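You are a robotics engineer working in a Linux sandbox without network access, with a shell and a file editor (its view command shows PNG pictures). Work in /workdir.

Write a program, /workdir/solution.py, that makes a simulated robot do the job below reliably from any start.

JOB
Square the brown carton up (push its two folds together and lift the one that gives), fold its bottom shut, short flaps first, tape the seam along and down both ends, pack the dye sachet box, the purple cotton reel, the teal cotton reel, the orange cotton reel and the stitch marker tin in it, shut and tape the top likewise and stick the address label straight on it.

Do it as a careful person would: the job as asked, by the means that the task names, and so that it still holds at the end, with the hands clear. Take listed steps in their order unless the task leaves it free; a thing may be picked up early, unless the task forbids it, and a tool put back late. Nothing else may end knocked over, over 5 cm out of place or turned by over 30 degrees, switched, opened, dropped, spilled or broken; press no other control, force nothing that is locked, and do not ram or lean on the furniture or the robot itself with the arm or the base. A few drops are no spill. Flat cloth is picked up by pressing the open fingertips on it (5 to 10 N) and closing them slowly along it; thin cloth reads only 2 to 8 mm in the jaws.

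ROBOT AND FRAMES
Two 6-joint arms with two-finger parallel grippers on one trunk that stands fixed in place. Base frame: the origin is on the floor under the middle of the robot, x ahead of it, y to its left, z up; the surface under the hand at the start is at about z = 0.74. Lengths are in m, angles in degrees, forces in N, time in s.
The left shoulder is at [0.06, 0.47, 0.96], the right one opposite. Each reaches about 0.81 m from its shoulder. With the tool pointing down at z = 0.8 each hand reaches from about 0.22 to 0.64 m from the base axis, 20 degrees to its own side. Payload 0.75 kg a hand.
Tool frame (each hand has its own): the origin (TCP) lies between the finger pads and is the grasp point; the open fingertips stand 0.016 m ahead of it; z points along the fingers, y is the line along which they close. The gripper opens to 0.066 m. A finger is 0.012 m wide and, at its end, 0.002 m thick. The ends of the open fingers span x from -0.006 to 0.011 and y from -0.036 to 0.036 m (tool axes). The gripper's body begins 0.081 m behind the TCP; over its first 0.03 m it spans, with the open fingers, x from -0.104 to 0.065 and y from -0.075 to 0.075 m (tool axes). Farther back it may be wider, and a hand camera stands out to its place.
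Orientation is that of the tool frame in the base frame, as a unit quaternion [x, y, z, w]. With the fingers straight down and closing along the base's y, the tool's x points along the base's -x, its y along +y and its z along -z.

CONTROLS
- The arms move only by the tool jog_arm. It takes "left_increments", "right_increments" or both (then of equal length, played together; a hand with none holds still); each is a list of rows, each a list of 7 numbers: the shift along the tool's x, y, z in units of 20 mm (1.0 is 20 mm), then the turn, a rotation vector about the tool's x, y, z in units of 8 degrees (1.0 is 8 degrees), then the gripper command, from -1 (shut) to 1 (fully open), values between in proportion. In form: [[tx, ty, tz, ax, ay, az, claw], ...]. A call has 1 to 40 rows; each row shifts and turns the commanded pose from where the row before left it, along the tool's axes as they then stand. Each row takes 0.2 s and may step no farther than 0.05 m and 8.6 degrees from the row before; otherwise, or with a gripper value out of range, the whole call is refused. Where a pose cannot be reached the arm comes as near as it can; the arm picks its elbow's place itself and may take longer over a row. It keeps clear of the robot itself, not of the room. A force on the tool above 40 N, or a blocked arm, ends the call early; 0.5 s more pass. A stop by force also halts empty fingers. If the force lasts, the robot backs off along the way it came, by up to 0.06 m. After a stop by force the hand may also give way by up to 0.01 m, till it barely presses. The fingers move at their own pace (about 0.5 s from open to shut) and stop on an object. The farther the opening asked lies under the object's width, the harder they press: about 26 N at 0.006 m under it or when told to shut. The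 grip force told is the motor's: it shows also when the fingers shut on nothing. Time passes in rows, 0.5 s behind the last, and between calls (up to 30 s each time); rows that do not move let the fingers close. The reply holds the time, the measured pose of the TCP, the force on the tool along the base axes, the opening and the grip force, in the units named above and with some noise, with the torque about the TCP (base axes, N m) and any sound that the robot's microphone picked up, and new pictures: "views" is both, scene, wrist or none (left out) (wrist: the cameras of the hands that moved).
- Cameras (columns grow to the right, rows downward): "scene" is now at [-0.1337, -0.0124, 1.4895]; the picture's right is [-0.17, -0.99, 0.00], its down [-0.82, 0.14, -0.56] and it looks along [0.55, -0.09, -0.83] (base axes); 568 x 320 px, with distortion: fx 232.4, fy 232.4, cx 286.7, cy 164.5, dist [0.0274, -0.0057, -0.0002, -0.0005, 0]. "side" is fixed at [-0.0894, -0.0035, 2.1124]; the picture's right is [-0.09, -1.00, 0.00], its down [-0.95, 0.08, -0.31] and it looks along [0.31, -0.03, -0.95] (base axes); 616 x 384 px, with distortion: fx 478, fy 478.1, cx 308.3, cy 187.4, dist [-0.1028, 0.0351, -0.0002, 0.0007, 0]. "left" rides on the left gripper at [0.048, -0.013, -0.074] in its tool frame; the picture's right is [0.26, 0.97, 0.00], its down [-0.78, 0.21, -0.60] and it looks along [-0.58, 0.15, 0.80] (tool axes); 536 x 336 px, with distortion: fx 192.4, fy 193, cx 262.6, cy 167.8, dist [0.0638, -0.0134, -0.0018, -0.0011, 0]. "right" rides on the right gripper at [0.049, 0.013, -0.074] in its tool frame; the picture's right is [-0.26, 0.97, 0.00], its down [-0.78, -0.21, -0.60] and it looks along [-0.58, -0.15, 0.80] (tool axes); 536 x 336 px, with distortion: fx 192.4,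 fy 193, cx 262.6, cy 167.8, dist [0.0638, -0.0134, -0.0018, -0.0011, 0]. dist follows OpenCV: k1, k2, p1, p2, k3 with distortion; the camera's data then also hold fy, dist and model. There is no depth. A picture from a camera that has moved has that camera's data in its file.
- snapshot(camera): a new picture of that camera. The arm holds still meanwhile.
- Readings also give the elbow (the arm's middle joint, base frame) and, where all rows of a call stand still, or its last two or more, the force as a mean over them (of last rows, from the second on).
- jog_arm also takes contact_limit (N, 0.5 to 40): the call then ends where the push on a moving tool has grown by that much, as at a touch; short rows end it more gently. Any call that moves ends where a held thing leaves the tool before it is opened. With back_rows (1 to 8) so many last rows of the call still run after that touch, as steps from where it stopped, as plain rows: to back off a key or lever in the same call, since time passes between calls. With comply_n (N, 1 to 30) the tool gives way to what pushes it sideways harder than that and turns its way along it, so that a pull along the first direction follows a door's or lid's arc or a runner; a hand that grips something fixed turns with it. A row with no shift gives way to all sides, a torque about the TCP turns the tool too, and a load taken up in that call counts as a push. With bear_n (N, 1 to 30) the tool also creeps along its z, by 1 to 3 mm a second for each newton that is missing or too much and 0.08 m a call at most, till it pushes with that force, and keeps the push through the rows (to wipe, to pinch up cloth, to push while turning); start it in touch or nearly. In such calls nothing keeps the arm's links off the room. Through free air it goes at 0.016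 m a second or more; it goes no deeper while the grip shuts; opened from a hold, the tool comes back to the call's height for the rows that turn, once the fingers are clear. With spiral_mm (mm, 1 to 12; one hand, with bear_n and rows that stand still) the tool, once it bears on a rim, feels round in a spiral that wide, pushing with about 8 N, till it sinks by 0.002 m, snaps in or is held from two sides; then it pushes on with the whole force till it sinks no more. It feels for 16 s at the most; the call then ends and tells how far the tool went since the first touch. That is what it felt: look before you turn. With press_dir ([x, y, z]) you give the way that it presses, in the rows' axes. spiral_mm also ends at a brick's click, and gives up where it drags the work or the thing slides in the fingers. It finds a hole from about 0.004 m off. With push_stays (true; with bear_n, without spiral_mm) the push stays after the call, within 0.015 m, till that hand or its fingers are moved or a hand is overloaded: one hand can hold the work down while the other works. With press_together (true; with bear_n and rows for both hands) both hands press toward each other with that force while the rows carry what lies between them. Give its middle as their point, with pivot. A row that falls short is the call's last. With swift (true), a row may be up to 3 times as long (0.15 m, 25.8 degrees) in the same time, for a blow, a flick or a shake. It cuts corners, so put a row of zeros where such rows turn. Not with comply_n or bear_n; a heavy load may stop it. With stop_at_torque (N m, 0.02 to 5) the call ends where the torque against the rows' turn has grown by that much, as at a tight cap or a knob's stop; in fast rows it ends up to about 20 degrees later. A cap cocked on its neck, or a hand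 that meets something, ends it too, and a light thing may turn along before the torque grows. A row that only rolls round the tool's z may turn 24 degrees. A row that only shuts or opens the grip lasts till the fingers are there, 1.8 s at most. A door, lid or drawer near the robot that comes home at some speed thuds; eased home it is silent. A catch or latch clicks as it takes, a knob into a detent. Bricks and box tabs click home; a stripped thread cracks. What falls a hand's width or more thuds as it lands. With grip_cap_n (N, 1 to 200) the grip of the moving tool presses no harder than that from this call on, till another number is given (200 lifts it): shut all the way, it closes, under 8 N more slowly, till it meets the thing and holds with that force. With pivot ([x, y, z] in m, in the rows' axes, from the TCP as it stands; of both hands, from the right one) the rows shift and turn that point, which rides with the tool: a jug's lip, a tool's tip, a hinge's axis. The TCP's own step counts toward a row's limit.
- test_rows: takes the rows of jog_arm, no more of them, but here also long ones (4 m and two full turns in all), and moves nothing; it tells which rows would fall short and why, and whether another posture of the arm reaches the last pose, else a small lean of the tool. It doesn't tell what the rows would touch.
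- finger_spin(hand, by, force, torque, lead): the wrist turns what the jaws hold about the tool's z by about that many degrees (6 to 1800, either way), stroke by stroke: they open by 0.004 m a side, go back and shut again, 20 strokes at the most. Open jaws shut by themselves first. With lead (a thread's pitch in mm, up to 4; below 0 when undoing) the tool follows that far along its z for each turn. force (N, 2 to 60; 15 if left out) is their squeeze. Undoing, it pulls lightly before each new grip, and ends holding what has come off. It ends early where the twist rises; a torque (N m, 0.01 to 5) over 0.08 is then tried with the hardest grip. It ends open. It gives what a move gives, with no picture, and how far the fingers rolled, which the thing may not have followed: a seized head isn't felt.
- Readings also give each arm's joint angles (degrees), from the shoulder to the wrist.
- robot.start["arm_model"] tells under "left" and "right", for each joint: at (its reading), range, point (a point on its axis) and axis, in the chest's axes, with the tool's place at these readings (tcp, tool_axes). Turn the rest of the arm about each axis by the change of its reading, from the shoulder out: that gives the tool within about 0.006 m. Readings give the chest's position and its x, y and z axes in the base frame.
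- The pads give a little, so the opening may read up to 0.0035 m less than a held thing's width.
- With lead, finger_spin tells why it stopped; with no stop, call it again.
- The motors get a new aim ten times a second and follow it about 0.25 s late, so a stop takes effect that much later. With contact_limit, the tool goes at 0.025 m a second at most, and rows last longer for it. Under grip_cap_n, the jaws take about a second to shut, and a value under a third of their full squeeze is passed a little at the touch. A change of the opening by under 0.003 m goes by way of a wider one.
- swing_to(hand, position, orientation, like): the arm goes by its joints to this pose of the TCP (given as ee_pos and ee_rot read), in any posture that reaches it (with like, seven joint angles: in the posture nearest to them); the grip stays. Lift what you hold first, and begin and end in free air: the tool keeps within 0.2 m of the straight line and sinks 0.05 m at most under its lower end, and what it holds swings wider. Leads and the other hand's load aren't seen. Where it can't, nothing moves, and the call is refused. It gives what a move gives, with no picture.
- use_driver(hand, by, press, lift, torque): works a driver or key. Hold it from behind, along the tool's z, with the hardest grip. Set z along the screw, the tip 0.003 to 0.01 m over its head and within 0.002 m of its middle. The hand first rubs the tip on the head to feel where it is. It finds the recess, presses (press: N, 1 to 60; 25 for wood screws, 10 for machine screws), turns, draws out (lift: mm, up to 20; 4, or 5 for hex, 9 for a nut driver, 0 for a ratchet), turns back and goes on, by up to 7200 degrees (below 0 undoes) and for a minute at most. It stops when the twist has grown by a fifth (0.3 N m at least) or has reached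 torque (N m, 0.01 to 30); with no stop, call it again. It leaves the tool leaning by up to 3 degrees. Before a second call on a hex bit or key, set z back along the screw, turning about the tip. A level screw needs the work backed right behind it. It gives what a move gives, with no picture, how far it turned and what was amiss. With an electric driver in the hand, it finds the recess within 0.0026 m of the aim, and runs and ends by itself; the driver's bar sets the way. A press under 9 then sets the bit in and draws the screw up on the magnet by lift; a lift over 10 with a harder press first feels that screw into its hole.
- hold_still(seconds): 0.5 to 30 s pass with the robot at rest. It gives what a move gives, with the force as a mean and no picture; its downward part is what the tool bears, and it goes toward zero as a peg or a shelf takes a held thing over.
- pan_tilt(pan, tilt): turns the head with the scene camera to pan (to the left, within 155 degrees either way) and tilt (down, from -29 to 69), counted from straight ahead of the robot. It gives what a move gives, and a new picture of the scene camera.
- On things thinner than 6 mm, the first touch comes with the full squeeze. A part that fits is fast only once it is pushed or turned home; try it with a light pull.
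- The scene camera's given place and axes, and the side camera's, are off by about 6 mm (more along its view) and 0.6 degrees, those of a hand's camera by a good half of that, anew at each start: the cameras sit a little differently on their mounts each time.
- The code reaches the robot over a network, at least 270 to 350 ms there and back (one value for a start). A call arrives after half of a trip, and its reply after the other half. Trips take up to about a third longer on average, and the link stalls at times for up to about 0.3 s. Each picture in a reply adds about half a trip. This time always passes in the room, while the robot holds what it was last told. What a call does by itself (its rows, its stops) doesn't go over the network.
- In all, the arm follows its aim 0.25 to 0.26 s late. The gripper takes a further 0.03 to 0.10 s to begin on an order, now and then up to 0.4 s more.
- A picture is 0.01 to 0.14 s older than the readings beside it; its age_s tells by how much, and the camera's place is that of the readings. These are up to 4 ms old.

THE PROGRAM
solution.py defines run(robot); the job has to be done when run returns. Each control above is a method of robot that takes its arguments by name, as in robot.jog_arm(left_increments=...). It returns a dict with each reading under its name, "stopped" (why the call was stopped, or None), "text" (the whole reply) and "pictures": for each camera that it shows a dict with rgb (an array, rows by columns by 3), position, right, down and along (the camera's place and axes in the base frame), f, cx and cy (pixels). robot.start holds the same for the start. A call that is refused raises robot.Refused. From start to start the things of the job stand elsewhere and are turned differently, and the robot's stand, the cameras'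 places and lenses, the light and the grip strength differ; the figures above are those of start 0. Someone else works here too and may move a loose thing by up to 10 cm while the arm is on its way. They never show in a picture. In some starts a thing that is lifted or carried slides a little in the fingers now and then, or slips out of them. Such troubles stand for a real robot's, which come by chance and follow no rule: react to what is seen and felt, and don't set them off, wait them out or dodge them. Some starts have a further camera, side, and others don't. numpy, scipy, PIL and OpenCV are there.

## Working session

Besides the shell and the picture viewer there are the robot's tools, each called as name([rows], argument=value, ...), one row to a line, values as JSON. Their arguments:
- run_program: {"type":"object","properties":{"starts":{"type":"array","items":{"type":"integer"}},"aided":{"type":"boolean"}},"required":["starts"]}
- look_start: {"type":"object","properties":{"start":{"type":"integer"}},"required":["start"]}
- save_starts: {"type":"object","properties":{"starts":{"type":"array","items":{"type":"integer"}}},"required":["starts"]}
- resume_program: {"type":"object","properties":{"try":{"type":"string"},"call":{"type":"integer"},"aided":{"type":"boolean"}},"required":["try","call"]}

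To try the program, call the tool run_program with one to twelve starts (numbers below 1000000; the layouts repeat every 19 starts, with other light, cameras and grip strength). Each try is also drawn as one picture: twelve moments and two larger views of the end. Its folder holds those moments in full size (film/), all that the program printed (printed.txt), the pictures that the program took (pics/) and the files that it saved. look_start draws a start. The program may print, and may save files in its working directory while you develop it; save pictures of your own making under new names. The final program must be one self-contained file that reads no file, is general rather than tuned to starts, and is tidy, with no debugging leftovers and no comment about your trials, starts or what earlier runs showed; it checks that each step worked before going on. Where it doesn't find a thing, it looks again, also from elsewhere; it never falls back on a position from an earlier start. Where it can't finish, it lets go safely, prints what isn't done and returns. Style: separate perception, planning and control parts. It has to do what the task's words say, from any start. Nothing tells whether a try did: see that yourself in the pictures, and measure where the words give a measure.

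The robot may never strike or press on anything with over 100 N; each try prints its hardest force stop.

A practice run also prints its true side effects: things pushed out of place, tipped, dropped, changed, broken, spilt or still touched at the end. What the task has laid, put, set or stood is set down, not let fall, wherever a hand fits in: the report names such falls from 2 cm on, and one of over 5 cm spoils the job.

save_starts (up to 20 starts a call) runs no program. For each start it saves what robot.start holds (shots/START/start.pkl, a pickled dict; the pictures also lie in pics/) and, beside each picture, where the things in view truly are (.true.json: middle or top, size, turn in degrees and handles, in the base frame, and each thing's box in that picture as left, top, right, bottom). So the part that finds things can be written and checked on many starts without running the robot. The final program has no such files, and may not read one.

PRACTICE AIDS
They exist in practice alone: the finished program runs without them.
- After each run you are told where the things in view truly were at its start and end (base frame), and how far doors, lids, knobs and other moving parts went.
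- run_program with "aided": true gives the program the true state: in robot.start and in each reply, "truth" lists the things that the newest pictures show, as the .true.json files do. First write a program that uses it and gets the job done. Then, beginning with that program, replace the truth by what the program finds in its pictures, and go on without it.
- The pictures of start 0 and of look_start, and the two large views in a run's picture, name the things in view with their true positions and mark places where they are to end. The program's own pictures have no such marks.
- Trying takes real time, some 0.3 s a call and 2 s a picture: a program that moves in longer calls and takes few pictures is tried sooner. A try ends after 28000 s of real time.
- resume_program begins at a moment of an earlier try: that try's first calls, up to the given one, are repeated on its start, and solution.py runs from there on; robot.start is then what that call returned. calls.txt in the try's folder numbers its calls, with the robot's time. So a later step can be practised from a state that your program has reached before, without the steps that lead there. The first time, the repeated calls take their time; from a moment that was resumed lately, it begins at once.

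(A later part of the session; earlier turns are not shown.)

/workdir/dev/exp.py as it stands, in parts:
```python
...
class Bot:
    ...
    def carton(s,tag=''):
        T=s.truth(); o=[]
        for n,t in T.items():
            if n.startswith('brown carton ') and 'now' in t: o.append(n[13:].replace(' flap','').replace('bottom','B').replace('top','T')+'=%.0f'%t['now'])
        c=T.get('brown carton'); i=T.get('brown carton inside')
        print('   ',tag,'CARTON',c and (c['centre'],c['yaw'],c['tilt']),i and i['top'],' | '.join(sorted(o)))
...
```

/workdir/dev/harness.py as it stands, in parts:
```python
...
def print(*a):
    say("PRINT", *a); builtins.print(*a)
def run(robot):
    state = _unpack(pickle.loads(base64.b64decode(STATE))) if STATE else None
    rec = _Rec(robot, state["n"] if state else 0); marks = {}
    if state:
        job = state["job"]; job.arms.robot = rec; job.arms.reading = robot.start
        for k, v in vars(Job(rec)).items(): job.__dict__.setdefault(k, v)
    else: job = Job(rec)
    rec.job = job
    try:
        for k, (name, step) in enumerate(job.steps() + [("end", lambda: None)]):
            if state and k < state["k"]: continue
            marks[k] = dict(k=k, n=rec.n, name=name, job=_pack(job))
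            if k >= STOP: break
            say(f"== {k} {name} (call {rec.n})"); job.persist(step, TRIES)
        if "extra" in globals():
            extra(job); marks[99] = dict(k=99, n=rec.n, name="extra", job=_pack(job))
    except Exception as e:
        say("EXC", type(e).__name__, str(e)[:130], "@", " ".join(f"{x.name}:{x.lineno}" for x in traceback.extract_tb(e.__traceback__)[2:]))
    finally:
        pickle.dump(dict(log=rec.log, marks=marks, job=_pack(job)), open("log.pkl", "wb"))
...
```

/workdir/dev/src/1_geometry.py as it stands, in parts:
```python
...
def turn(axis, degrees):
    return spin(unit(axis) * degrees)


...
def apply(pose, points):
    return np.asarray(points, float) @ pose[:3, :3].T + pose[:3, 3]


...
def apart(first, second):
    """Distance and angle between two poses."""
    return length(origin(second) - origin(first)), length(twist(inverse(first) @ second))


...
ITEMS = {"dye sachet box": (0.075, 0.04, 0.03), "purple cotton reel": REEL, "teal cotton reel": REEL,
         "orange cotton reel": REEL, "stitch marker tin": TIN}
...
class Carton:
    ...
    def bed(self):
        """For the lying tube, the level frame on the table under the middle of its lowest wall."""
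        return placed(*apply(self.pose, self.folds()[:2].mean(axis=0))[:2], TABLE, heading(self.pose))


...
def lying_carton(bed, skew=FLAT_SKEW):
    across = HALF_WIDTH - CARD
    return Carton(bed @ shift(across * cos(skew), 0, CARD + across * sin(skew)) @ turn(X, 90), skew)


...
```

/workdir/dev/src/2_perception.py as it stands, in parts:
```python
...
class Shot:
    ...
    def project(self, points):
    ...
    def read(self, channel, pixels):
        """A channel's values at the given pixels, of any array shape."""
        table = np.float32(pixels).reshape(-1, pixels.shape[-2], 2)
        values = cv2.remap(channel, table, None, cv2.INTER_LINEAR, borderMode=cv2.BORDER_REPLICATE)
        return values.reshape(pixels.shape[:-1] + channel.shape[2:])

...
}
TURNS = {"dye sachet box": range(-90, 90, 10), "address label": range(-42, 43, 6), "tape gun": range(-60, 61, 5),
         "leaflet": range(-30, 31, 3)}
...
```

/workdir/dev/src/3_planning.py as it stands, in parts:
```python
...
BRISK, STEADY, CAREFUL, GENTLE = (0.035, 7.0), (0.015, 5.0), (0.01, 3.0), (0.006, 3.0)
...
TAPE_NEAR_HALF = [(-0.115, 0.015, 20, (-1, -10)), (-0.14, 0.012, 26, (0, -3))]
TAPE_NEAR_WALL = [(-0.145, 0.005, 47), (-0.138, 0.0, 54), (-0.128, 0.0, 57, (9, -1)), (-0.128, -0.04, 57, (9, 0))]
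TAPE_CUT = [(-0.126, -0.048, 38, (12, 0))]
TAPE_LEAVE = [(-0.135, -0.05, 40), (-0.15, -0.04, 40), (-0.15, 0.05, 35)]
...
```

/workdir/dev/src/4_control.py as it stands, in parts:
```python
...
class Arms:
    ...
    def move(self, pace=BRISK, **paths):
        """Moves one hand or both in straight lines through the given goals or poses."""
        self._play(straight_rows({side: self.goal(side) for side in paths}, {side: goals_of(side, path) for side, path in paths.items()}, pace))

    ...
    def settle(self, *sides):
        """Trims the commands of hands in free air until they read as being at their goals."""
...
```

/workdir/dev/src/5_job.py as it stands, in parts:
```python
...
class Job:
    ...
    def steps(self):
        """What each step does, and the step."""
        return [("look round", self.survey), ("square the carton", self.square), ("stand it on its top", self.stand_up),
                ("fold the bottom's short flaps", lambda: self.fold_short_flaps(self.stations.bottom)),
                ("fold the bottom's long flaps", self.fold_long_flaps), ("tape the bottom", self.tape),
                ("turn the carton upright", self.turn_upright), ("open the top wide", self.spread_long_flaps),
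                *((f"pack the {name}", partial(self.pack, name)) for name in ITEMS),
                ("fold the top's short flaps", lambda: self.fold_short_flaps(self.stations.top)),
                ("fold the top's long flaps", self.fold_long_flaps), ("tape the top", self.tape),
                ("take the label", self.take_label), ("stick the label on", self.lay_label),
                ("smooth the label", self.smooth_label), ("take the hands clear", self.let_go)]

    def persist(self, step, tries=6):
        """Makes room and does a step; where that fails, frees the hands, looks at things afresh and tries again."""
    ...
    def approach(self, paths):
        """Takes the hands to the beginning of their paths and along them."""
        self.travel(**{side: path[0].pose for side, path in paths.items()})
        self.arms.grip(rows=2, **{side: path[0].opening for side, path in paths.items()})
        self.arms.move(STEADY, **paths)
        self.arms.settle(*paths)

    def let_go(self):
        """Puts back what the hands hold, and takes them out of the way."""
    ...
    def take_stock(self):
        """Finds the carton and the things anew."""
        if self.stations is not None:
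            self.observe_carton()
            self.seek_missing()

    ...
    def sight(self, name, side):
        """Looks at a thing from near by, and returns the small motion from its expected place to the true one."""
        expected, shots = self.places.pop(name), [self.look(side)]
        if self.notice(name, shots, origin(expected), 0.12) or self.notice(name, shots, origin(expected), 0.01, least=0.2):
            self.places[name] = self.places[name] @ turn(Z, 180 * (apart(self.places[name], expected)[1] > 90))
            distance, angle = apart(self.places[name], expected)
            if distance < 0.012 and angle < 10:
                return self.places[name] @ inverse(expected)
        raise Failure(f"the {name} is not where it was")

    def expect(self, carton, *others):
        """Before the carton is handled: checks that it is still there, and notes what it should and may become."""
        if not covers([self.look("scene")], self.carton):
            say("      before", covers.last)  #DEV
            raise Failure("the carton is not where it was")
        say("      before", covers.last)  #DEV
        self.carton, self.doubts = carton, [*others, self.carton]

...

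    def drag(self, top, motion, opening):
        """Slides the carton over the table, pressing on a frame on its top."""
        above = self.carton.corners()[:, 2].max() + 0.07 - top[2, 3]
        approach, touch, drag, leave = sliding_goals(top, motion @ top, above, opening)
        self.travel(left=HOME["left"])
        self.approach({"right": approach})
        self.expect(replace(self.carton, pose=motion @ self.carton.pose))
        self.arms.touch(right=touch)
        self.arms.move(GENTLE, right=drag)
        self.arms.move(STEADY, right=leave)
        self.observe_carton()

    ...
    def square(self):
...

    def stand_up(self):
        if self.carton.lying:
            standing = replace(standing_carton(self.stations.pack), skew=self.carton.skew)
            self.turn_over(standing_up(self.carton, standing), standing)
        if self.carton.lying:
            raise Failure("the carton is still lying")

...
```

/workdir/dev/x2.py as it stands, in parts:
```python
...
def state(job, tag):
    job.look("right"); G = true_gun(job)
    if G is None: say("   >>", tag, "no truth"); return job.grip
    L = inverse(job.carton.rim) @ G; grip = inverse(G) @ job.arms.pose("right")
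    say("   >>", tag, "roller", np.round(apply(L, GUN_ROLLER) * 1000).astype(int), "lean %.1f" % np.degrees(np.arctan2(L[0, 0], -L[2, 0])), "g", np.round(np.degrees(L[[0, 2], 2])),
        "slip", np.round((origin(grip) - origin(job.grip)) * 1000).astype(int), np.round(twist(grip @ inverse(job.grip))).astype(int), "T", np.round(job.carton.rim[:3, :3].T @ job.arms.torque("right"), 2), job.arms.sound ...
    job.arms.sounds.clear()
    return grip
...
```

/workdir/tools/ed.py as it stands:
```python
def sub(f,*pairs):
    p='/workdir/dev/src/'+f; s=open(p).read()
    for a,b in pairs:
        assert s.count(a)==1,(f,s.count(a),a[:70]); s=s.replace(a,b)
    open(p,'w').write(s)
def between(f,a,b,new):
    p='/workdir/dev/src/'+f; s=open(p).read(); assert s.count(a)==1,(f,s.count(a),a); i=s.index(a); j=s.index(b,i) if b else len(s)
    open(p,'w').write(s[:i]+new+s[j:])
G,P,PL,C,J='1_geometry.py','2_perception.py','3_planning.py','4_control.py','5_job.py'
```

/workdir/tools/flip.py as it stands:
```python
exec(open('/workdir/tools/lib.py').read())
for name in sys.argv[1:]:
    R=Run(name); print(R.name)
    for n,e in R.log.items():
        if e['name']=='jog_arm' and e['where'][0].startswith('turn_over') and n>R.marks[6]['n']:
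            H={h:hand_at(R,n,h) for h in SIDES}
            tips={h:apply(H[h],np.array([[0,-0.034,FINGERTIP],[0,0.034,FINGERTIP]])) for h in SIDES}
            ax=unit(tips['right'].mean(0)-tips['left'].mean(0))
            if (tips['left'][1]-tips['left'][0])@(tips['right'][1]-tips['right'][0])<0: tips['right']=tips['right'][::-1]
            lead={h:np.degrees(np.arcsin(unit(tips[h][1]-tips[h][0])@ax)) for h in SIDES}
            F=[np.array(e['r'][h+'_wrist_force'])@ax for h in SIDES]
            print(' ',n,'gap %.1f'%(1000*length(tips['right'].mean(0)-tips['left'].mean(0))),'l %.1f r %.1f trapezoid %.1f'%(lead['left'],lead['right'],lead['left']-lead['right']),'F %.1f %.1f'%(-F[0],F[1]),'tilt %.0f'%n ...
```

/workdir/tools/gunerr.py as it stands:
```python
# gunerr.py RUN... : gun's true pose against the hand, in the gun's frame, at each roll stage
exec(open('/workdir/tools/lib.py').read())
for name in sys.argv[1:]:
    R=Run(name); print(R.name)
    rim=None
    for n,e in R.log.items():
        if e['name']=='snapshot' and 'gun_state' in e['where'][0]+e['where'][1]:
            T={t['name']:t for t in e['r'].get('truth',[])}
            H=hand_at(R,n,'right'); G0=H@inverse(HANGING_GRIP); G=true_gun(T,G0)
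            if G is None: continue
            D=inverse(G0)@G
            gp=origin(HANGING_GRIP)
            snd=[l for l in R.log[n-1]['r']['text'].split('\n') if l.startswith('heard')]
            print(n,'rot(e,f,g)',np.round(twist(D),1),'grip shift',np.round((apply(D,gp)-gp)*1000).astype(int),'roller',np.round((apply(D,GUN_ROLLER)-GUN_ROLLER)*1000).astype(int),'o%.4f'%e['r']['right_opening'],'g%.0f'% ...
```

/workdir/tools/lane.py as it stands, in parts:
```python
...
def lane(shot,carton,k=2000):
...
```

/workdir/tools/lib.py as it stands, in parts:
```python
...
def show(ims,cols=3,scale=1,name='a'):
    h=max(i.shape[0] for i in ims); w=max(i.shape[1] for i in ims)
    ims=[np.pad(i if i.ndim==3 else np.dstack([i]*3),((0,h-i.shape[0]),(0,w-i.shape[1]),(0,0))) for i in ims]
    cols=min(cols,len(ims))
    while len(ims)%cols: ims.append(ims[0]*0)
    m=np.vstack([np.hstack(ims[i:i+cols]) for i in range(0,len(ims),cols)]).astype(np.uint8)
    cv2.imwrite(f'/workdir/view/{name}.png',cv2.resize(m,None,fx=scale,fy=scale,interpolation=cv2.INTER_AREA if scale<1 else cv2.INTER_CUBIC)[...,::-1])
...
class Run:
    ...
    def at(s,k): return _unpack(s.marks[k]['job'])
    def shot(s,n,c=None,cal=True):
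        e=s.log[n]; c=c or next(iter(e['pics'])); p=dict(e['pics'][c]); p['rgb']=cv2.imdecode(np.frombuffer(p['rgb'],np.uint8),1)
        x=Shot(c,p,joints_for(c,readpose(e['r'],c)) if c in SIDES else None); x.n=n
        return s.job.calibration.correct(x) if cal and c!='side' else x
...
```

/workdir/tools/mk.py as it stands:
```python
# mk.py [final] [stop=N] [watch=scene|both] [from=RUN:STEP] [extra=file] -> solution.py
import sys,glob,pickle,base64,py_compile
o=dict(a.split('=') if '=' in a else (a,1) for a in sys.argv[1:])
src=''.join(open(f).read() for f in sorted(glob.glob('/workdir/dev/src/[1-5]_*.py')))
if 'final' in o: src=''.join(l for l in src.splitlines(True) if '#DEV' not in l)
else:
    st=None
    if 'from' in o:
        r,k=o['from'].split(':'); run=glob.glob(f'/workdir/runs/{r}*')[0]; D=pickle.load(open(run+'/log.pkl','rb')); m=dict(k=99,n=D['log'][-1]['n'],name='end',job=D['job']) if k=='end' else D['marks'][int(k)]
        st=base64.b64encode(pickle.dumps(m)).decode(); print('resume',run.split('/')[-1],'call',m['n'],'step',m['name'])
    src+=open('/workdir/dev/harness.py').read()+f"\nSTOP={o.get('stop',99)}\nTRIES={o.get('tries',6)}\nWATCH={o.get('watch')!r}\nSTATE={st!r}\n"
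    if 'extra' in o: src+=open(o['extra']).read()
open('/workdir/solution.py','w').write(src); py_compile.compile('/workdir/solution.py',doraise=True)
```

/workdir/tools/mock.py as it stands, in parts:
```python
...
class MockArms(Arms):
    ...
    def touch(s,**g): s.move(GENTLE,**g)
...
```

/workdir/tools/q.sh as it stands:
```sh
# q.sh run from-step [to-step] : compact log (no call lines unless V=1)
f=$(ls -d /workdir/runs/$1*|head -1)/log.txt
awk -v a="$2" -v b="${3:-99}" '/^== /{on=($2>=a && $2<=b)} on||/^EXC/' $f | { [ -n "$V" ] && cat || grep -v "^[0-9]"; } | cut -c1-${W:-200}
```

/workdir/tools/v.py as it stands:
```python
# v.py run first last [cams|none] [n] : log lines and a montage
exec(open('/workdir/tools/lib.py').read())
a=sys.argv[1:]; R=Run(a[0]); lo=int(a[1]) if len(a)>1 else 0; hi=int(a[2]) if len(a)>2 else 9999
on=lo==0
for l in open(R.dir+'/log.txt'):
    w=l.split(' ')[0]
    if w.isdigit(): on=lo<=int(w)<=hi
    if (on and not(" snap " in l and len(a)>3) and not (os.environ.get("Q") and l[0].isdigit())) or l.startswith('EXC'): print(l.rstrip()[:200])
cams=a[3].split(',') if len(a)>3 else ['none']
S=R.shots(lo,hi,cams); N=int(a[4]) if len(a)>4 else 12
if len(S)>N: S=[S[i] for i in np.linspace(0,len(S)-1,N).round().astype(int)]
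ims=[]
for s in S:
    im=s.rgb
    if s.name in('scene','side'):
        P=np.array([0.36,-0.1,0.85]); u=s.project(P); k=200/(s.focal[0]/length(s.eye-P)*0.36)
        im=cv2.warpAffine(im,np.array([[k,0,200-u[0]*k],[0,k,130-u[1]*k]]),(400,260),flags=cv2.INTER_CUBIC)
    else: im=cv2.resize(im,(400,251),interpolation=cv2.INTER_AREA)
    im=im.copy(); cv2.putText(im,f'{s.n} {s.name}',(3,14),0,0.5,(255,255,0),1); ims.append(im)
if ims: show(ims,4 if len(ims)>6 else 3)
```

```bash
cd /workdir; python3 - <<'E'
exec(open('/workdir/tools/lib.py').read())
R=Run('083_start16')
last=None
for n,e in R.log.items():
    for t in e['r'].get('truth',[]):
        if 'gun' in t['name']:
            s=(np.round(t['centre'],2).tolist(),t['yaw'],t.get('tilt'))
            if s!=last and (n>222 or n<195): print(n,t); last=s
print(R.places if hasattr(R,'places') else '')
E
python3 tools/v.py 083_start16 233 246 scene,right 9 > /dev/null
```

```text
2 {'name': 'red tape gun', 'centre': [0.363, -0.687, 0.769], 'size': [0.307, 0.125, 0.058], 'yaw': 20.0, 'tilt': 0, 'foot_top_z': [0.74, 0.798], 'handles': [[0.281, -0.735, 0.769]]}
223 {'name': 'red tape gun', 'centre': [0.21, 0.02, 1.008], 'size': [0.307, 0.125, 0.058], 'yaw': -45.0, 'tilt': 90, 'foot_top_z': [0.845, 1.171], 'handles': [[0.163, 0.067, 1.077]]}
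224 {'name': 'red tape gun', 'centre': [0.19, 0.035, 1.102], 'size': [0.307, 0.125, 0.058], 'yaw': -41.0, 'tilt': 91, 'foot_top_z': [0.938, 1.267], 'handles': [[0.144, 0.076, 1.175]]}
225 {'name': 'red tape gun', 'centre': [0.19, 0.035, 1.102], 'size': [0.307, 0.125, 0.058], 'yaw': -41.0, 'tilt': 90, 'foot_top_z': [0.937, 1.266], 'handles': [[0.144, 0.076, 1.174]]}
226 {'name': 'red tape gun', 'centre': [0.344, -0.323, 1.085], 'size': [0.307, 0.125, 0.058], 'yaw': 122.0, 'tilt': 91, 'foot_top_z': [0.929, 1.241], 'handles': [[0.333, -0.315, 1.179]]}
227 {'name': 'red tape gun', 'centre': [0.344, -0.323, 1.084], 'size': [0.307, 0.125, 0.058], 'yaw': 120.0, 'tilt': 91, 'foot_top_z': [0.928, 1.241], 'handles': [[0.333, -0.315, 1.179]]}
228 {'name': 'red tape gun', 'centre': [0.51, -0.533, 0.769], 'size': [0.307, 0.125, 0.058], 'yaw': 116.0, 'tilt': 0, 'foot_top_z': [0.74, 0.798], 'handles': [[0.567, -0.609, 0.769]]}
```

View /workdir/view/a.png

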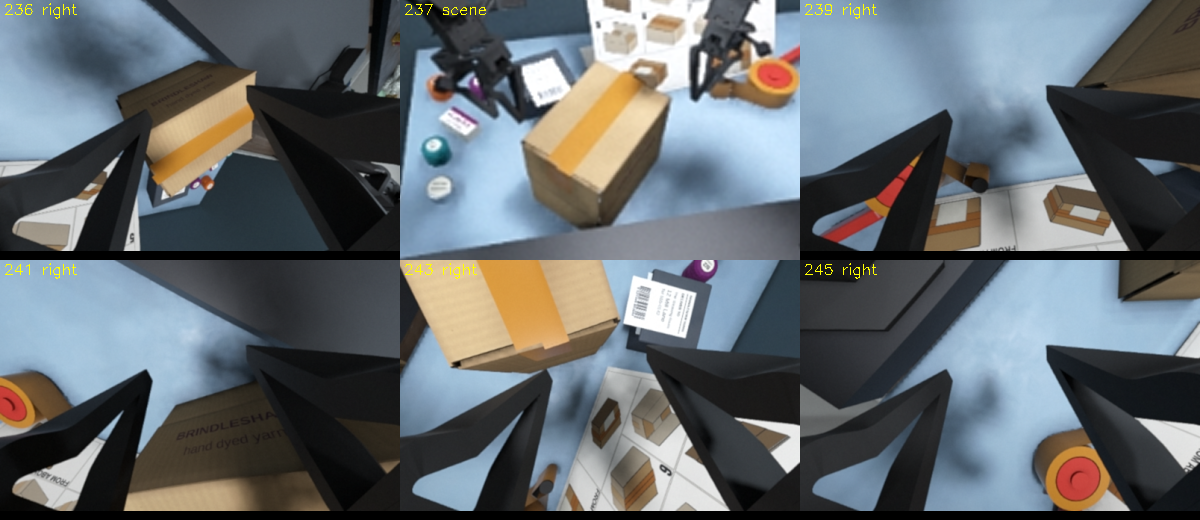

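```bash
cd /workdir; tools/q.sh 083_start12 5 15 | grep -v "lane\|confirm in\|TEXT heard\|before in\|None 0\|cotton\|sachet\|marker" | cut -c1-170 | head -70; python3 tools/gunerr.py 083_start12 | head -40
```

```text
== 5 tape the bottom (call 168)
    tape gun ([0.36, -0.553], 1) 0.46
    tape gun ([0.358, -0.554], 0) 0.38
      touch r -2.2
   >> roller [140  -5 -40] believed [144   0 -34] lean -1 []
      gun fit [-0.0024  0.0004 -0.0022  0.0895  1.7603  0.0641] [52, 34] 0.8372093023255814
   >> roller [125   0 -10] believed [112   0   0] lean 1 ['rip', 'rip']
   >> roller [14  0 14] believed [11  4 20] lean 19 ['rip', 'rip', 'rip']
   >> roller [-140   -6    2] believed [-141   -2    6] lean 26 ['rip', 'rip', 'rip']
   >> roller [-130   -4  -55] believed [-116    5  -34] lean 51 ['rip']
   >> roller [-133   -4  -53] believed [-111    7  -35] lean 33 ['snap']
   >> roller [-167  -10   35] believed [-149    0   50] lean 29 []
    tape gun ([0.367, -0.555], 1) 0.46
   carton [ 0.3286 -0.0947  0.8665] -43.4 87.2 [90. 90. 90. 90.]
   tape [1. 1. 1.]
== 6 turn the carton upright (call 223)
      slack 1.3 -3.9
   carton [ 0.3038 -0.0052  0.792 ] -88.5 91.7 [1. 0. 1. 1.]
== 7 open the top wide (call 238)
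   carton [ 0.3077 -0.0036  0.792 ] -88.3 92.6 [-41.   1. -36.   1.]
    [('dye sa', [-27, -36, 22], 8)]
    [('purple', [22, -50, 27], 8)]
    [('teal c', [20, 12, 27], 7)]
    [('orange', [-25, 43, 27], 7)]
   @ pack:2179 pick:2151 sight:2075
   carton [ 0.3047 -0.008   0.792 ] -89.3 93.2 [-40.   2. -36.   1.]
    [('stitch', [-1, 22, 61], 2)]
   carton [ 0.3052 -0.008   0.792 ] -89.1 93.1 [-40.   2. -36.   1.]
== 13 fold the top's short flaps (call 356)
   carton [ 0.3444 -0.0751  0.792 ] -42.7 92.3 [-40.  98. -37.  98.]
== 14 fold the top's long flaps (call 370)
   carton [ 0.3449 -0.0757  0.792 ] -42.9 91.9 [45. 98. 48. 98.]
== 15 tape the top (call 383)
    tape gun ([0.367, -0.555], 1) 0.45
    tape gun ([0.364, -0.557], 0) 0.38
      touch r -1.9
   >> roller [144  -3 -40] believed [148   3 -34] lean -1 []
      gun fit [-0.0038 -0.0002 -0.002   0.031   1.2373 -0.0389] [58, 18] 0.9078947368421053
   >> roller [124   2  -8] believed [110   2  -1] lean 1 ['rip', 'snap', 'rip', 'snap', 'rip', 'rip']
   >> roller [10 -1 15] believed [ 8  4 19] lean 18 ['rip', 'rip', 'rip', 'rip']
   >> roller [-141   -7    3] believed [-142   -1    6] lean 27 ['rip', 'rip', 'rip']
   >> roller [-132  -23  -55] believed [-111    5  -37] lean 51 ['rip']
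   >> roller [-136  -26  -50] believed [-107    7  -36] lean 33 ['snap']
   >> roller [-170  -12   37] believed [-150    2   49] lean 29 []
    tape gun ([0.375, -0.558], 0) 0.46
   carton [ 0.3448 -0.0771  0.792 ] -42.8 92.7 [90. 90. 90. 90.]
   tape [0.4 1.  1. ]
PRINT Trying again: the tape does not run along the seam and down both ends.
   @ tape:2320
   carton [ 0.345  -0.0767  0.792 ] -43.0 93.1 [90. 90. 90. 90.]
   tape [0.47 1.   1.  ]
    tape gun ([0.374, -0.558], 0) 0.48
    tape gun ([0.372, -0.558], 0) 0.38
      touch r -2.2
   >> roller [143  -9 -38] believed [145   1 -36] lean -1 []
      gun fit [-0.0014 -0.0002 -0.004   0.0412  2.9593 -0.0171] [45, 19] 0.84375
   >> roller [129   0  -9] believed [113   0  -3] lean 2 ['rip', 'snap', 'rip', 'snap', 'rip', 'rip']
   >> roller [11  0 15] believed [ 8  3 17] lean 19 ['rip', 'rip', 'rip', 'rip']
   >> roller [-143   -6    4] believed [-144   -1    7] lean 26 ['rip', 'rip', 'rip']
   >> roller [-127  -10  -53] believed [-113    4  -37] lean 53 []
   >> roller [-128  -12  -52] believed [-108    5  -40] lean 35 ['snap', 'rip', 'snap']
   >> roller [-174  -15   39] believed [-150    2   51] lean 28 []
    tape gun ([0.378, -0.56], 0) 0.47
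   carton [ 0.347  -0.0818  0.792 ] -42.9 92.8 [90. 90. 90. 90.]
   tape [0.4 1.  1. ]
PRINT Trying again: the tape does not run along the seam and down both ends.
   @ tape:2320
   carton [ 0.3471 -0.0817  0.792 ] -43.0 93.0 [90. 90. 90. 90.]
   tape [0.4 1.  1. ]
    tape gun ([0.373, -0.56], 0) 0.61
083_start12
188 rot(e,f,g) [-2.2 -1.1  0.6] grip shift [ 7 -6  1] roller [ 7 -4  6] o0.0216 g33 
192 rot(e,f,g) [-2.6 -1.6  6. ] grip shift [ 9 -7  2] roller [10 14  8] o0.0229 g33 rip, rip
194 rot(e,f,g) [-2.1 -2.8  1.6] grip shift [ 7 -5  2] roller [ 8  1 13] o0.0216 g33 rip, rip, rip
199 rot(e,f,g) [ 0.5 -3.1  1. ] grip shift [ 7 -4  2] roller [ 7 -1 12] o0.0216 g33 rip, rip, rip
201 rot(e,f,g) [ 1.5 -4.5 -6.5] grip shift [ 7 -3  4] roller [  1 -25  18] o0.0231 g33 rip
203 rot(e,f,g) [ 2.8 -5.3 -7.2] grip shift [ 8 -4  3] roller [  1 -28  18] o0.0233 g33 snap
205 rot(e,f,g) [ 3.  -5.4 -5.7] grip shift [ 9 -4  4] roller [  3 -24  19] o0.0229 g33 
404 rot(e,f,g) [-1.4 -1.4  0.5] grip shift [ 6 -6  1] roller [ 6 -4  6] o0.0216 g33 
408 rot(e,f,g) [-2.1 -1.3  6.3] grip shift [ 7 -7  1] roller [ 9 15  7] o0.0227 g33 rip, snap, rip, snap, rip, rip
410 rot(e,f,g) [-1.1 -2.5  1.4] grip shift [ 7 -5  2] roller [ 7  0 11] o0.0216 g33 rip, rip, rip, rip
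415 rot(e,f,g) [-1.3 -2.8  1.1] grip shift [ 7 -4  3] roller [ 7  0 13] o0.0216 g33 rip, rip, rip
417 rot(e,f,g) [  4.4 -10.5  -6.1] grip shift [ 5 -3  3] roller [ -4 -26  35] o0.0231 g33 rip
419 rot(e,f,g) [  6.3 -12.3  -7.2] grip shift [ 5 -4  3] roller [ -6 -30  39] o0.0235 g34 snap
421 rot(e,f,g) [ 1.4 -5.2 -5.4] grip shift [ 7 -4  4] roller [  2 -22  20] o0.0229 g33 
470 rot(e,f,g) [ 0.3 -2.3  0.9] grip shift [ 2 -5  2] roller [ 2 -3 10] o0.0216 g33 
474 rot(e,f,g) [-5.4 -2.8  6.6] grip shift [ 4 -7  3] roller [ 6 17 15] o0.0225 g33 rip, snap, rip, snap, rip, rip
476 rot(e,f,g) [-2.1 -3.9  2.3] grip shift [ 4 -5  3] roller [ 4  3 17] o0.0216 g33 rip, rip, rip, rip
481 rot(e,f,g) [-2.3 -4.3  1.1] grip shift [ 3 -4  4] roller [ 3  0 19] o0.0216 g33 rip, rip, rip
483 rot(e,f,g) [ 1.2 -6.9 -5.3] grip shift [ 3 -3  5] roller [ -3 -21  27] o0.0225 g32 
485 rot(e,f,g) [ 2.8 -8.6 -5.8] grip shift [ 3 -3  4] roller [ -4 -23  31] o0.0227 g33 snap, rip, snap
487 rot(e,f,g) [ 2.1 -8.6 -6.4] grip shift [ 4 -3  5] roller [ -4 -25  32] o0.0227 g34 
537 rot(e,f,g) [-1.  -0.1  0.6] grip shift [ 6 -6 -1] roller [ 6 -4  0] o0.0216 g33 
541 rot(e,f,g) [-3.2 -0.4  6. ] grip shift [ 8 -6 -1] roller [10 15  2] o0.0229 g33 rip, snap, rip, snap, rip, rip
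543 rot(e,f,g) [ 0.1 -2.1  1.8] grip shift [ 8 -5  0] roller [8 2 8] o0.0216 g33 rip, rip, rip, rip
548 rot(e,f,g) [-1.1 -2.1  1.1] grip shift [ 7 -4  1] roller [8 0 8] o0.0216 g33 rip, rip, rip
550 rot(e,f,g) [ 1.  -4.5 -5.4] grip shift [ 6 -3  1] roller [  1 -21  16] o0.0229 g33 rip, rip, snap, rip
552 rot(e,f,g) [ 3.3 -6.2 -6.8] grip shift [ 7 -3  1] roller [  0 -27  20] o0.0235 g33 rip, snap
554 rot(e,f,g) [-1.2 -0.2 -5.4] grip shift [ 8 -2  1] roller [  4 -20   3] o0.0227 g33 
```

```bash
cd /workdir; cat tools/lane.py | head -30; grep -n "lane\|  tape \[" runs/083_start12/log.txt | tail -32 | cut -c1-150; python3 - <<'E'
exec(open('/workdir/tools/lib.py').read())
R=Run('083_start12')
ns=[n for n,e in R.log.items() if e['name']=='snapshot' and any('is_taped' in w or 'look_at' in w for w in e['where']) and n>420 and 'left' in e['pics']]
print(ns)
E
```

```text
# unwrapped view of the tape's lane: near wall, top, far wall
def lane(shot,carton,k=2000):
    s=np.arange(-0.2,0.2,1/k); v=np.arange(0.08,-0.08,-1/k); S,V=np.meshgrid(s,v)
    u=np.clip(S,-HALF_LENGTH,HALF_LENGTH); P=np.stack([u,V,-np.abs(S-u)],-1)
    N=np.where((S!=u)[...,None],np.sign(S)[...,None]*X,Z); W=apply(carton.rim,P)
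    face=np.sum((shot.eye-W)*(N@carton.rim[:3,:3].T),-1)>0.01
    im=cv2.remap(shot.rgb,np.float32(shot.project(W)),None,cv2.INTER_CUBIC)*face[...,None]; im=np.uint8(255*(im/255.)**0.7)
    for e in (-HALF_LENGTH,HALF_LENGTH): im[::4,int((e+0.2)*k)]=(0,0,255)
    im[len(v)//2,::8]=(0,0,255)
    return im
381:      lane right [0. 0. 1.] [0.2  0.33 0.37] [0.19 0.19]
382:      lane scene [0. 0. 1.] [0.41 0.44 0.45] [0.23 0.23]
383:      lane right [1. 0. 0.] [0.28 0.31 0.34] [0.2  0.21]
384:   tape [0.4 1.  1. ]
391:      lane left [-1. -0. -0.] [0.17 0.18 0.4 ] [0.18 0.17]
392:      lane scene [-1. -0. -0.] [0.2  0.22 0.32] [0.19 0.19]
393:      lane left [0. 0. 1.] [0.39 0.41 0.42] [0.19 0.19]
394:      lane right [0. 0. 1.] [0.05 0.32 0.35] [0.03 0.19]
395:      lane scene [0. 0. 1.] [0.41 0.44 0.46] [0.23 0.23]
396:      lane right [1. 0. 0.] [0.28 0.31 0.34] [0.2  0.21]
397:   tape [0.47 1.   1.  ]
444:      lane left [-1. -0. -0.] [0.17 0.18 0.37] [0.18 0.17]
445:      lane scene [-1. -0. -0.] [0.2  0.22 0.31] [0.19 0.19]
446:      lane left [0. 0. 1.] [0.39 0.41 0.43] [0.2 0.2]
447:      lane right [0. 0. 1.] [0.16 0.33 0.36] [0.19 0.18]
448:      lane scene [0. 0. 1.] [0.41 0.44 0.45] [0.23 0.23]
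449:      lane right [1. 0. 0.] [0.29 0.31 0.35] [0.2  0.21]
450:   tape [0.4 1.  1. ]
458:      lane left [-1. -0. -0.] [0.16 0.18 0.38] [0.18 0.15]
459:      lane scene [-1. -0. -0.] [0.2  0.22 0.31] [0.19 0.19]
460:      lane left [0. 0. 1.] [0.41 0.43 0.44] [0.21 0.21]
461:      lane right [0. 0. 1.] [0.06 0.32 0.35] [0.04 0.19]
462:      lane scene [0. 0. 1.] [0.41 0.44 0.46] [0.24 0.23]
463:      lane right [1. 0. 0.] [0.28 0.3  0.34] [0.2  0.21]
464:   tape [0.4 1.  1. ]
513:      lane left [-1. -0. -0.] [0.29 0.32 0.37] [0.18 0.15]
514:      lane scene [-1. -0. -0.] [0.21 0.23 0.29] [0.19 0.19]
515:      lane left [0. 0. 1.] [0.4  0.42 0.43] [0.2 0.2]
516:      lane right [0. 0. 1.] [0.17 0.33 0.37] [0.19 0.19]
517:      lane scene [0. 0. 1.] [0.41 0.44 0.45] [0.23 0.23]
518:      lane right [1. 0. 0.] [0.28 0.31 0.35] [0.2  0.21]
519:   tape [1. 1. 1.]
[432, 437, 444, 449, 498, 503, 510, 515, 565, 570, 585, 631]
```

```bash
cd /workdir; python3 - <<'E'
exec(open('/workdir/tools/lib.py').read()); exec(open('/workdir/tools/lane.py').read())
R=Run('083_start12')
c=R.at(16).carton if hasattr(R.at(16),'carton') else R.at(16)
ims=[]
for n in (437,503,570):
    s=R.shot(n); im=lane(s,c,3000)[:,:420]; ims.append(im)
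    u=s.project(apply(c.rim,(-0.113,0,-0.02))); k=3
    ims.append(cv2.warpAffine(s.rgb,np.array([[k,0,210-u[0]*k],[0,k,240-u[1]*k]]),(420,480),flags=cv2.INTER_CUBIC))
show([cv2.resize(i,(260,297)) for i in ims],6)
E
```

```text
(no output)
```

View /workdir/view/a.png

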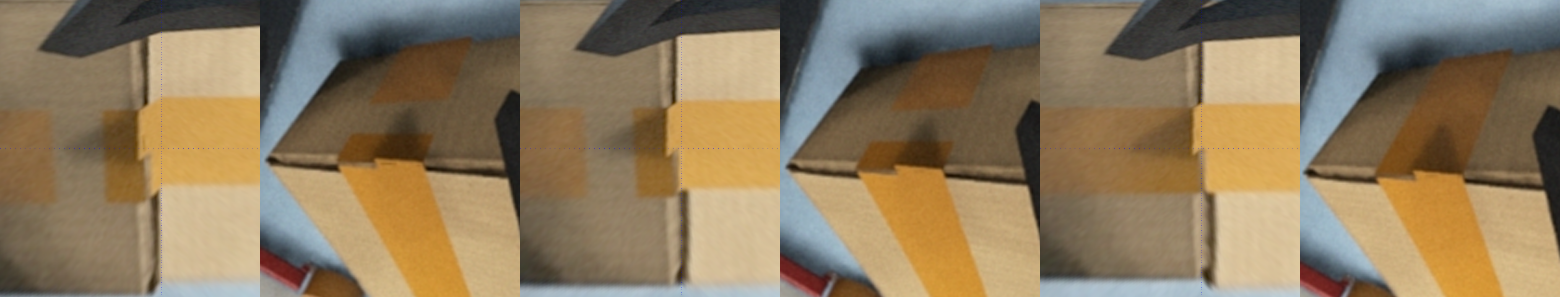

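```bash
cd /workdir; cat > tools/near.py <<'E'
import re,sys,glob
for d in sys.argv[1:]:
    for f in sorted(glob.glob(f'/workdir/runs/{d}*/log.txt')):
        L=open(f).read().split('\n'); rolls=[]
        for i,l in enumerate(L):
            if l.startswith('   >> roller'):
                j=max(k for k in range(i) if ' roll:' in L[k] and 'jog' in L[k])
                m=re.search(r'e(\[.*?\]).*?(F\[.*?\] T[\d.]+)',L[j])
                rolls.append((re.sub(r'\s+',' ',l[13:]).replace("'",'').replace('believed','b'),m and re.sub(r'\s+',' ',m.group(2))))
            if l.startswith('   tape [') and len(rolls)>=7:
                print(f.split('/')[-2][4:],l.strip()); print('     far ',*rolls[-6]); print('     near',*rolls[-3]); print('     cut ',*rolls[-2]); rolls=[]
E
python3 tools/near.py 083
```

```text
start11 tape [1. 1. 1.]
     far  [125 4 -7] b [111 4 0] lean -0 [rip, rip] F[ 5 -3 -10] T0.87
     near [-129 0 -52] b [-116 6 -34] lean 52 [rip, rip] F[-6 21 -3] T0.89
     cut  [-133 -3 -53] b [-112 7 -39] lean 33 [snap] F[-8 19 -1] T0.99
start11 tape [1. 1. 1.]
     far  [125 -6 -8] b [113 2 -2] lean 0 [rip, snap, rip, snap, rip, rip] F[ 7 -2 -12] T1.01
     near [-130 -11 -55] b [-116 -1 -38] lean 51 [rip, snap, rip] F[-4 -8 -3] T0.88
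     cut  [-134 -6 -53] b [-115 4 -40] lean 34 [rip, snap] F[-9 24 -2] T1.00
start12 tape [1. 1. 1.]
     far  [125 0 -10] b [112 0 0] lean 1 [rip, rip] F[ 7 -2 -9] T1.11
     near [-130 -4 -55] b [-116 5 -34] lean 51 [rip] F[-6 22 -2] T0.80
     cut  [-133 -4 -53] b [-111 7 -35] lean 33 [snap] F[-8 24 1] T0.87
start12 tape [0.4 1.  1. ]
     far  [124 2 -8] b [110 2 -1] lean 1 [rip, snap, rip, snap, rip, rip] F[ 6 -3 -11] T0.79
     near [-132 -23 -55] b [-111 5 -37] lean 51 [rip] F[-4 4 1] T0.85
     cut  [-136 -26 -50] b [-107 7 -36] lean 33 [snap] F[-7 22 -3] T0.77
start12 tape [0.4 1.  1. ]
     far  [129 0 -9] b [113 0 -3] lean 2 [rip, snap, rip, snap, rip, rip] F[ 6 -2 -11] T1.05
     near [-127 -10 -53] b [-113 4 -37] lean 53 [] F[-5 4 0] T0.86
     cut  [-128 -12 -52] b [-108 5 -40] lean 35 [snap, rip, snap] F[-7 23 -4] T0.81
start12 tape [1. 1. 1.]
     far  [128 1 -13] b [114 0 -3] lean 1 [rip, snap, rip, snap, rip, rip] F[ 6 -3 -12] T1.03
     near [-128 -13 -55] b [-117 1 -37] lean 53 [rip, rip, snap, rip] F[-4 -3 -1] T0.90
     cut  [-130 -13 -52] b [-109 5 -35] lean 34 [rip, snap] F[-8 21 -2] T0.64
start14 tape [1. 1. 1.]
     far  [125 4 0] b [115 4 2] lean -1 [rip, rip] F[ 3 -4 -10] T1.00
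     near [-130 0 -47] b [-120 2 -35] lean 54 [rip, rip] F[-6 3 0] T1.08
     cut  [-132 -2 -51] b [-111 5 -40] lean 33 [snap] F[-7 20 -2] T1.26
start14 tape [1. 1. 1.]
     far  [126 0 2] b [117 2 4] lean -0 [rip, rip] F[ 7 -3 -9] T1.03
     near [-128 0 -45] b [-121 0 -35] lean 55 [rip, rip] F[-6 4 0] T1.06
     cut  [-131 1 -51] b [-113 1 -39] lean 34 [snap, rip, snap] F[-8 16 -5] T1.13
start16 tape [1. 1. 1.]
     far  [128 2 -5] b [114 3 0] lean -0 [rip, rip] F[ 7 -3 -11] T0.96
     near [-129 -4 -54] b [-118 3 -37] lean 52 [rip, rip] F[-4 5 -7] T1.02
     cut  [-130 -1 -53] b [-113 6 -39] lean 34 [snap] F[-8 23 -1] T1.06
start5 tape [1. 1. 1.]
     far  [120 3 -5] b [110 3 1] lean 0 [rip, rip] F[ 4 -5 -10] T0.73
     near [-136 -1 -57] b [-115 6 -35] lean 50 [rip] F[-3 3 -2] T0.73
     cut  [-138 1 -52] b [-110 9 -36] lean 32 [snap] F[-7 21 2] T0.88
start5 tape [1. 1. 1.]
     far  [121 -1 -8] b [108 3 -2] lean 2 [rip, snap, rip, snap, rip, rip] F[ 7 -2 -10] T0.88
     near [-134 4 -58] b [-116 5 -41] lean 51 [rip, snap, rip] F[-4 6 -1] T0.93
     cut  [-137 2 -53] b [-112 5 -39] lean 34 [rip, snap] F[-8 20 -3] T0.91
start8 tape [1. 1. 1.]
     far  [127 3 -4] b [107 4 -1] lean 1 [rip, rip] F[ 3 -4 -10] T0.99
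     near [-129 -11 -52] b [-113 0 -35] lean 51 [rip, rip] F[-4 3 1] T1.05
     cut  [-132 -9 -52] b [-106 3 -37] lean 32 [snap] F[-8 18 -2] T0.82
start8 tape [1. 1. 1.]
     far  [127 2 -8] b [107 4 -1] lean 1 [rip, snap, rip, snap, rip, rip] F[ 7 -2 -11] T0.85
     near [-129 -4 -56] b [-115 0 -39] lean 51 [rip, snap, rip] F[-5 3 0] T1.01
     cut  [-131 -2 -52] b [-112 3 -39] lean 34 [snap] F[-8 14 -2] T0.75
```

```bash
cd /workdir; cp solution.py /tmp/sol_bak.py; cat > solution.py <<'E'
def run(robot):
    robot.hold_still(seconds=0.5)
E
```

```text
(no output)
```

resume_program(try="083_start16", call=230, aided=true)

```text
start 16: the program ran to its end; ended at 524 s after 1 calls; force stops 0; side effects: none; picture: runs/089_start16/film.png
truly, at the start (base frame, m): brown carton middle [0.343, -0.254, 0.742], turned -86.0 degrees; dye sachet box middle [0.274, 0.121, 0.755], turned -52.0 degrees; brown carton inside top [0.299, -0.257, 0.818], turned -86.0 degrees; purple cotton reel middle [0.356, -0.051, 0.761], turned 141.0 degrees; teal cotton reel middle [0.42, 0.211, 0.761], turned 5.0 degrees; orange cotton reel middle [0.364, 0.099, 0.761], turned 16.0 degrees; stitch marker tin middle [0.263, -0.082, 0.753], turned 171.0 degrees; address label middle [0.525, -0.014, 0.815], turned -74.0 degrees; brown carton back wall middle [0.353, -0.404, 0.751], turned to 178.0 degrees (shut 90.0, open 0.0); brown carton back top flap middle [0.442, -0.398, 0.751], turned to 0.0 degrees (shut 90.0, open 0.0); brown carton left wall middle [0.341, -0.219, 0.748], turned to 2.0 degrees (shut 90.0, open 0.0); brown carton front top flap middle [0.432, -0.248, 0.742], turned to 0.0 degrees (shut 90.0, open 0.0); brown carton left top flap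 middle [0.426, -0.213, 0.748], turned to 0.0 degrees (shut 90.0, open 0.0); brown carton back bottom flap middle [0.264, -0.409, 0.751], turned to 0.0 degrees (shut 90.0, open 0.0); brown carton front bottom flap middle [0.255, -0.26, 0.742], turned to 0.0 degrees (shut 90.0, open 0.0); brown carton left bottom flap middle [0.256, -0.225, 0.748], turned to 0.0 degrees (shut 90.0, open 0.0)
truly, at the end (base frame, m): brown carton middle [0.275, -0.148, 0.866], turned -42.0 degrees; dye sachet box middle [0.485, 0.168, 0.755], turned -135.0 degrees; brown carton inside top [0.327, -0.092, 0.911], turned -42.0 degrees; purple cotton reel middle [0.578, 0.124, 0.761], turned 171.0 degrees; teal cotton reel middle [0.42, 0.211, 0.761], turned 5.0 degrees; orange cotton reel middle [0.59, 0.212, 0.761], turned 31.0 degrees; stitch marker tin middle [0.336, 0.2, 0.753], turned -99.0 degrees; address label middle [0.525, -0.014, 0.815], turned -74.0 degrees; brown carton back bottom flap middle [0.358, -0.068, 0.917], turned to 90.7 degrees (shut 90.0, open 0.0); brown carton back wall middle [0.383, -0.039, 0.866], turned to 92.6 degrees (shut 90.0, open 0.0); brown carton left bottom flap middle [0.273, -0.045, 0.904], turned to 103.9 degrees (shut 90.0, open 0.0); brown carton front bottom flap middle [0.301, -0.12, 0.917], turned to 90.6 degrees (shut 90.0, open 0.0); brown carton left wall middle [0.247, -0.018, 0.866], turned to 87.4 degrees (shut 90.0, open 0.0); brown carton back top flap middle [0.383, -0.04, 0.778], turned to 1.1 degrees (shut 90.0, open 0.0); brown carton left top flap middle [0.247, -0.018, 0.782], turned to 0.0 degrees (shut 90.0, open 0.0); red tape gun middle [0.51, -0.533, 0.769], turned 116.0 degrees
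truly, parts that move: brown carton back wall turns from 90 (shut) to 0 (open) degrees: 178 at the start, 45 to 178 on the way, 92.6 at the end; brown carton back top flap turns from 90 (shut) to 0 (open) degrees: 0 at the start, -0.4 to 4.5 on the way, 1.1 at the end; brown carton left wall turns from 90 (shut) to 0 (open) degrees: 2 at the start, 2 to 135 on the way, 87.4 at the end; brown carton front top flap turns from 90 (shut) to 0 (open) degrees: 0 at the start, -0.7 to 3 on the way, 0.6 at the end; brown carton left top flap turns from 90 (shut) to 0 (open) degrees: 0 at the start, 0 to 0 on the way, 0 at the end; brown carton back bottom flap turns from 90 (shut) to 0 (open) degrees: 0 at the start, -1.1 to 90.7 on the way, 90.7 at the end; brown carton front bottom flap turns from 90 (shut) to 0 (open) degrees: 0 at the start, -1.4 to 90.7 on the way, 90.6 at the end; brown carton left bottom flap turns from 90 (shut) to 0 (open) degrees: 0 at the start, 0 to 172 on the way, 103.9 at the end
```

```bash
cd /workdir; cp /tmp/sol_bak.py solution.py; grep -l "left the tool\|no longer in the hand\|has slipped from the fingers\.$" runs/*/log.txt | while read f; do echo $f; grep -B1 -A2 "TEXT.*left the tool" $f | cut -c1-150 | head -8; done 2>/dev/null | head -60
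```

```text
runs/063_start0/log.txt
75 t162 take:1878 jog_ | l [0.533 0.051 0.827] e[ 1 -1  3] r0.7 o0.0000
    TEXT stopped in row 7 (left hand): the held thing left the tool; the commanded pose is now the measured one
76 t163 take:1878 swin | l [0.533 0.051 0.828] e[0 0 0] r0.2 o0.0000
77 t164 take:1878 swin | r [ 0.299 -0.575  1.066] e[0 0 0] r0.0
runs/071_start3/log.txt
195 t428 fold_short_flaps:2178 jog_ | l [0.313 0.109 0.911] e[ 1 -1  4] r0.6 o0.0114 | r [ 0.324 -0.107  0.909] e[ 4 -1  1] r1.2 o0.0099
    TEXT stopped in row 5 (left hand): the held thing left the tool; the commanded pose is now the measured one
196 t430 fold_short_flaps:2178 swin | l [0.313 0.107 0.912] e[ 1 -2  1] r0.6 o0.0133
    TEXT stopped (left hand): the held thing left the tool; the commanded pose is now the measured one
197 t431 fold_short_flaps:2178 swin | r [ 0.326 -0.108  0.909] e[ 2 -1  0] r0.5 o0.0109
PRINT Trying again: stopped in row 5 (left hand): the held thing left the tool.
runs/073_start0/log.txt
391 t889 take:2078 jog_ | r [ 0.457 -0.613  0.839] e[  6  -2 -92] r1.7 o0.0000
    TEXT stopped in row 10 (right hand): the held thing left the tool; the commanded pose is now the measured one
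392 t890 take:2078 swin | l [0.305 0.042 0.942] e[0 0 0] r0.2
393 t891 take:2078 swin | r [ 0.458 -0.612  0.839] e[1 0 1] r0.6 o0.0000
runs/078_start5/log.txt
225 t470 fold_short_flaps:2254 jog_ | l [0.31  0.096 0.91 ] e[ 2 -2  2] r1.0 o0.0132 | r [ 0.314 -0.119  0.908] e[ 5 -1  1] r1.4 o0.0111
    TEXT stopped in row 5 (right hand): the held thing left the tool; the commanded pose is now the measured one
226 t471 fold_short_flaps:2254 swin | l [0.31  0.096 0.91 ] e[-1  0  0] r0.3 o0.0132
    TEXT stopped (right hand): the held thing left the tool; the commanded pose is now the measured one
227 t472 fold_short_flaps:2254 swin | r [ 0.313 -0.119  0.908] e[-1  0  0] r0.5 o0.0108
    TEXT stopped (left hand): the held thing left the tool; the commanded pose is now the measured one
PRINT Trying again: stopped in row 5 (right hand): the held thing left the tool.
   @ <lambda>:1919 fold_short_flaps:2254 move:1787
runs/083_start11/log.txt
runs/083_start16/log.txt
228 t520 travel:1960 jog_ | r [ 0.407 -0.571  1.002] e[ 86 150  71] r74.1 o0.0000
    TEXT stopped in row 20 (right hand): the held thing left the tool; the commanded pose is now the measured one
PRINT Trying again: stopped in row 20 (right hand): the held thing left the tool.
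   @ tape:2318 lay_tape:2346 put_back:2138
runs/083_start4/log.txt
runs/083_start9/log.txt
```

```bash
cd /workdir; python3 - <<'E'
exec(open('/workdir/tools/ed.py').read())
sub(PL,('''TAPE_NEAR_WALL = [(-0.145, 0.005, 47), (-0.138, 0.0, 54), (-0.128, 0.0, 57, (9, -1)), (-0.128, -0.04, 57, (9, 0))]
TAPE_CUT = [(-0.126, -0.048, 38, (12, 0))]''','''TAPE_NEAR_WALL = [(-0.145, 0.005, 47), (-0.138, 0.0, 54), (-0.128, 0.0, 57, (11, -1), 0.004), (-0.128, -0.04, 57, (11, 0), 0.004)]
TAPE_CUT = [(-0.126, -0.048, 38, (12, 0), 0.004)]'''))
sub(P,('"tape gun": range(-60, 61, 5)','"tape gun": range(-180, 180, 6)'))
sub(J,('''("square the carton", self.square), ("stand it on its top", self.stand_up),''','''("square the carton and stand it on its top", self.erect),'''),
('''    def stand_up(self):
        if self.carton.lying:
''','''    def erect(self):
        if self.carton.lying:
            self.square()
'''),
('''            self.places[name] = self.places[name] @ turn(Z, 180 * (apart(self.places[name], expected)[1] > 90))
''','''            if name in ITEMS and apart(self.places[name], expected)[1] > 90:
                self.places[name] = self.places[name] @ turn(Z, 180)
'''),
('''        self.approach({"right": approach})
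        self.expect(replace(self.carton, pose=motion @ self.carton.pose))
        self.arms.touch(right=touch)
''','''        self.approach({"right": approach[:1]})
        self.expect(*outcomes)
        self.arms.move(STEADY, right=approach)
        self.arms.settle("right")
        self.arms.touch(right=touch)
'''),
('''    def drag(self, top, motion, opening):
        """Slides the carton over the table, pressing on a frame on its top."""
''','''    def drag(self, top, motion, opening):
        """Slides the carton over the table, pressing on a frame on its top. A tube that lies half open is pressed flat by it."""
        moved = replace(self.carton, pose=motion @ self.carton.pose)
        outcomes = [lying_carton(moved.bed(), share * moved.skew) for share in (0.6, 0.3)] if moved.lying and moved.skew > 10 else [moved]
'''))
E
python3 - <<'E'
s=open('/workdir/dev/harness.py').read()
s=s.replace('''            if state and k < state["k"]: continue
''','''            if state and k < {n: i for i, (n, _) in enumerate(job.steps())}.get(state["name"], 1 if state["k"] < 3 else 99): continue
''')
open('/workdir/dev/harness.py','w').write(s)
E
sed -i 's/marks\[6\]/marks[5]/' tools/flip.py; cat tools/mocks.sh; grep -n "stand_up\|square" tools/mock.py
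```

```text
cd /workdir; timeout 570 python3 tools/mock.py 0 1 2 3 4 5 6 7 8 9 > /tmp/m1.txt 2>&1 &
timeout 570 python3 tools/mock.py 10 11 12 13 14 15 16 17 18 > /tmp/m2.txt 2>&1; wait; cat /tmp/m1.txt /tmp/m2.txt
```

```bash
cd /workdir; cat > dev/x_fine.py <<'E'
def extra(job):
    job.let_go(); job.take_stock()
    job.persist(job.erect, 3)
E
python3 tools/mk.py watch=scene from=083_start9:end extra=dev/x_fine.py; tools/q.sh 083_start9 2 2 | tail -12 | cut -c1-150
```

```text
resume 083_start9 call 147 step end
   carton [0.3549 0.0358 0.8148] -134.9 73.1 [0. 0. 0. 0.]
    TEXT right hand out of reach, approached as far as the arm can: row 3 (row 3: the arm would meet the robot's body; short by 0.011 m and 0.0 degree
PRINT Trying again: a pose was out of reach.
   @ stand_up:2247 turn_over:2231 approach:1966
      confirm in 0.999 around 0.12 217 0.92
   carton [0.3547 0.0356 0.8148] -135.4 73.3 [0. 0. 0. 0.]
    TEXT right hand out of reach, approached as far as the arm can: row 3 (row 3: the arm would meet the robot's body; short by 0.012 m and 0.0 degree
PRINT Trying again: a pose was out of reach.
   @ stand_up:2247 turn_over:2231 approach:1966
      confirm in 1.000 around 0.09 221 0.99
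   carton [0.3549 0.0279 0.8044] -138.1 54.9 [0. 0. 0. 0.]
EXC Unreachable the left arm cannot reach [0.47 0.13 0.86] @ stand_up:2247 turn_over:2231 approach:1964 travel:1960 travel:1805 _play:1864 check_path:
```

```bash
cd /workdir; python3 tools/mk.py watch=scene from=083_start4:end extra=dev/x_fine.py; tools/q.sh 083_start4 2 2 | tail -5 | cut -c1-150
```

```text
resume 083_start4 call 193 step end
   @ stand_up:2247 turn_over:2231 approach:1966
      confirm in 0.999 around 0.10 244 0.96
   carton [ 0.3424 -0.1254  0.8139] -102.2 71.0 [0. 0. 0. 0.]
    address label None 0.31
EXC Unreachable the right arm cannot reach [ 0.31 -0.27  0.82] @ stand_up:2247 turn_over:2231 approach:1966 move:1796 _play:1864 check_path:924
```

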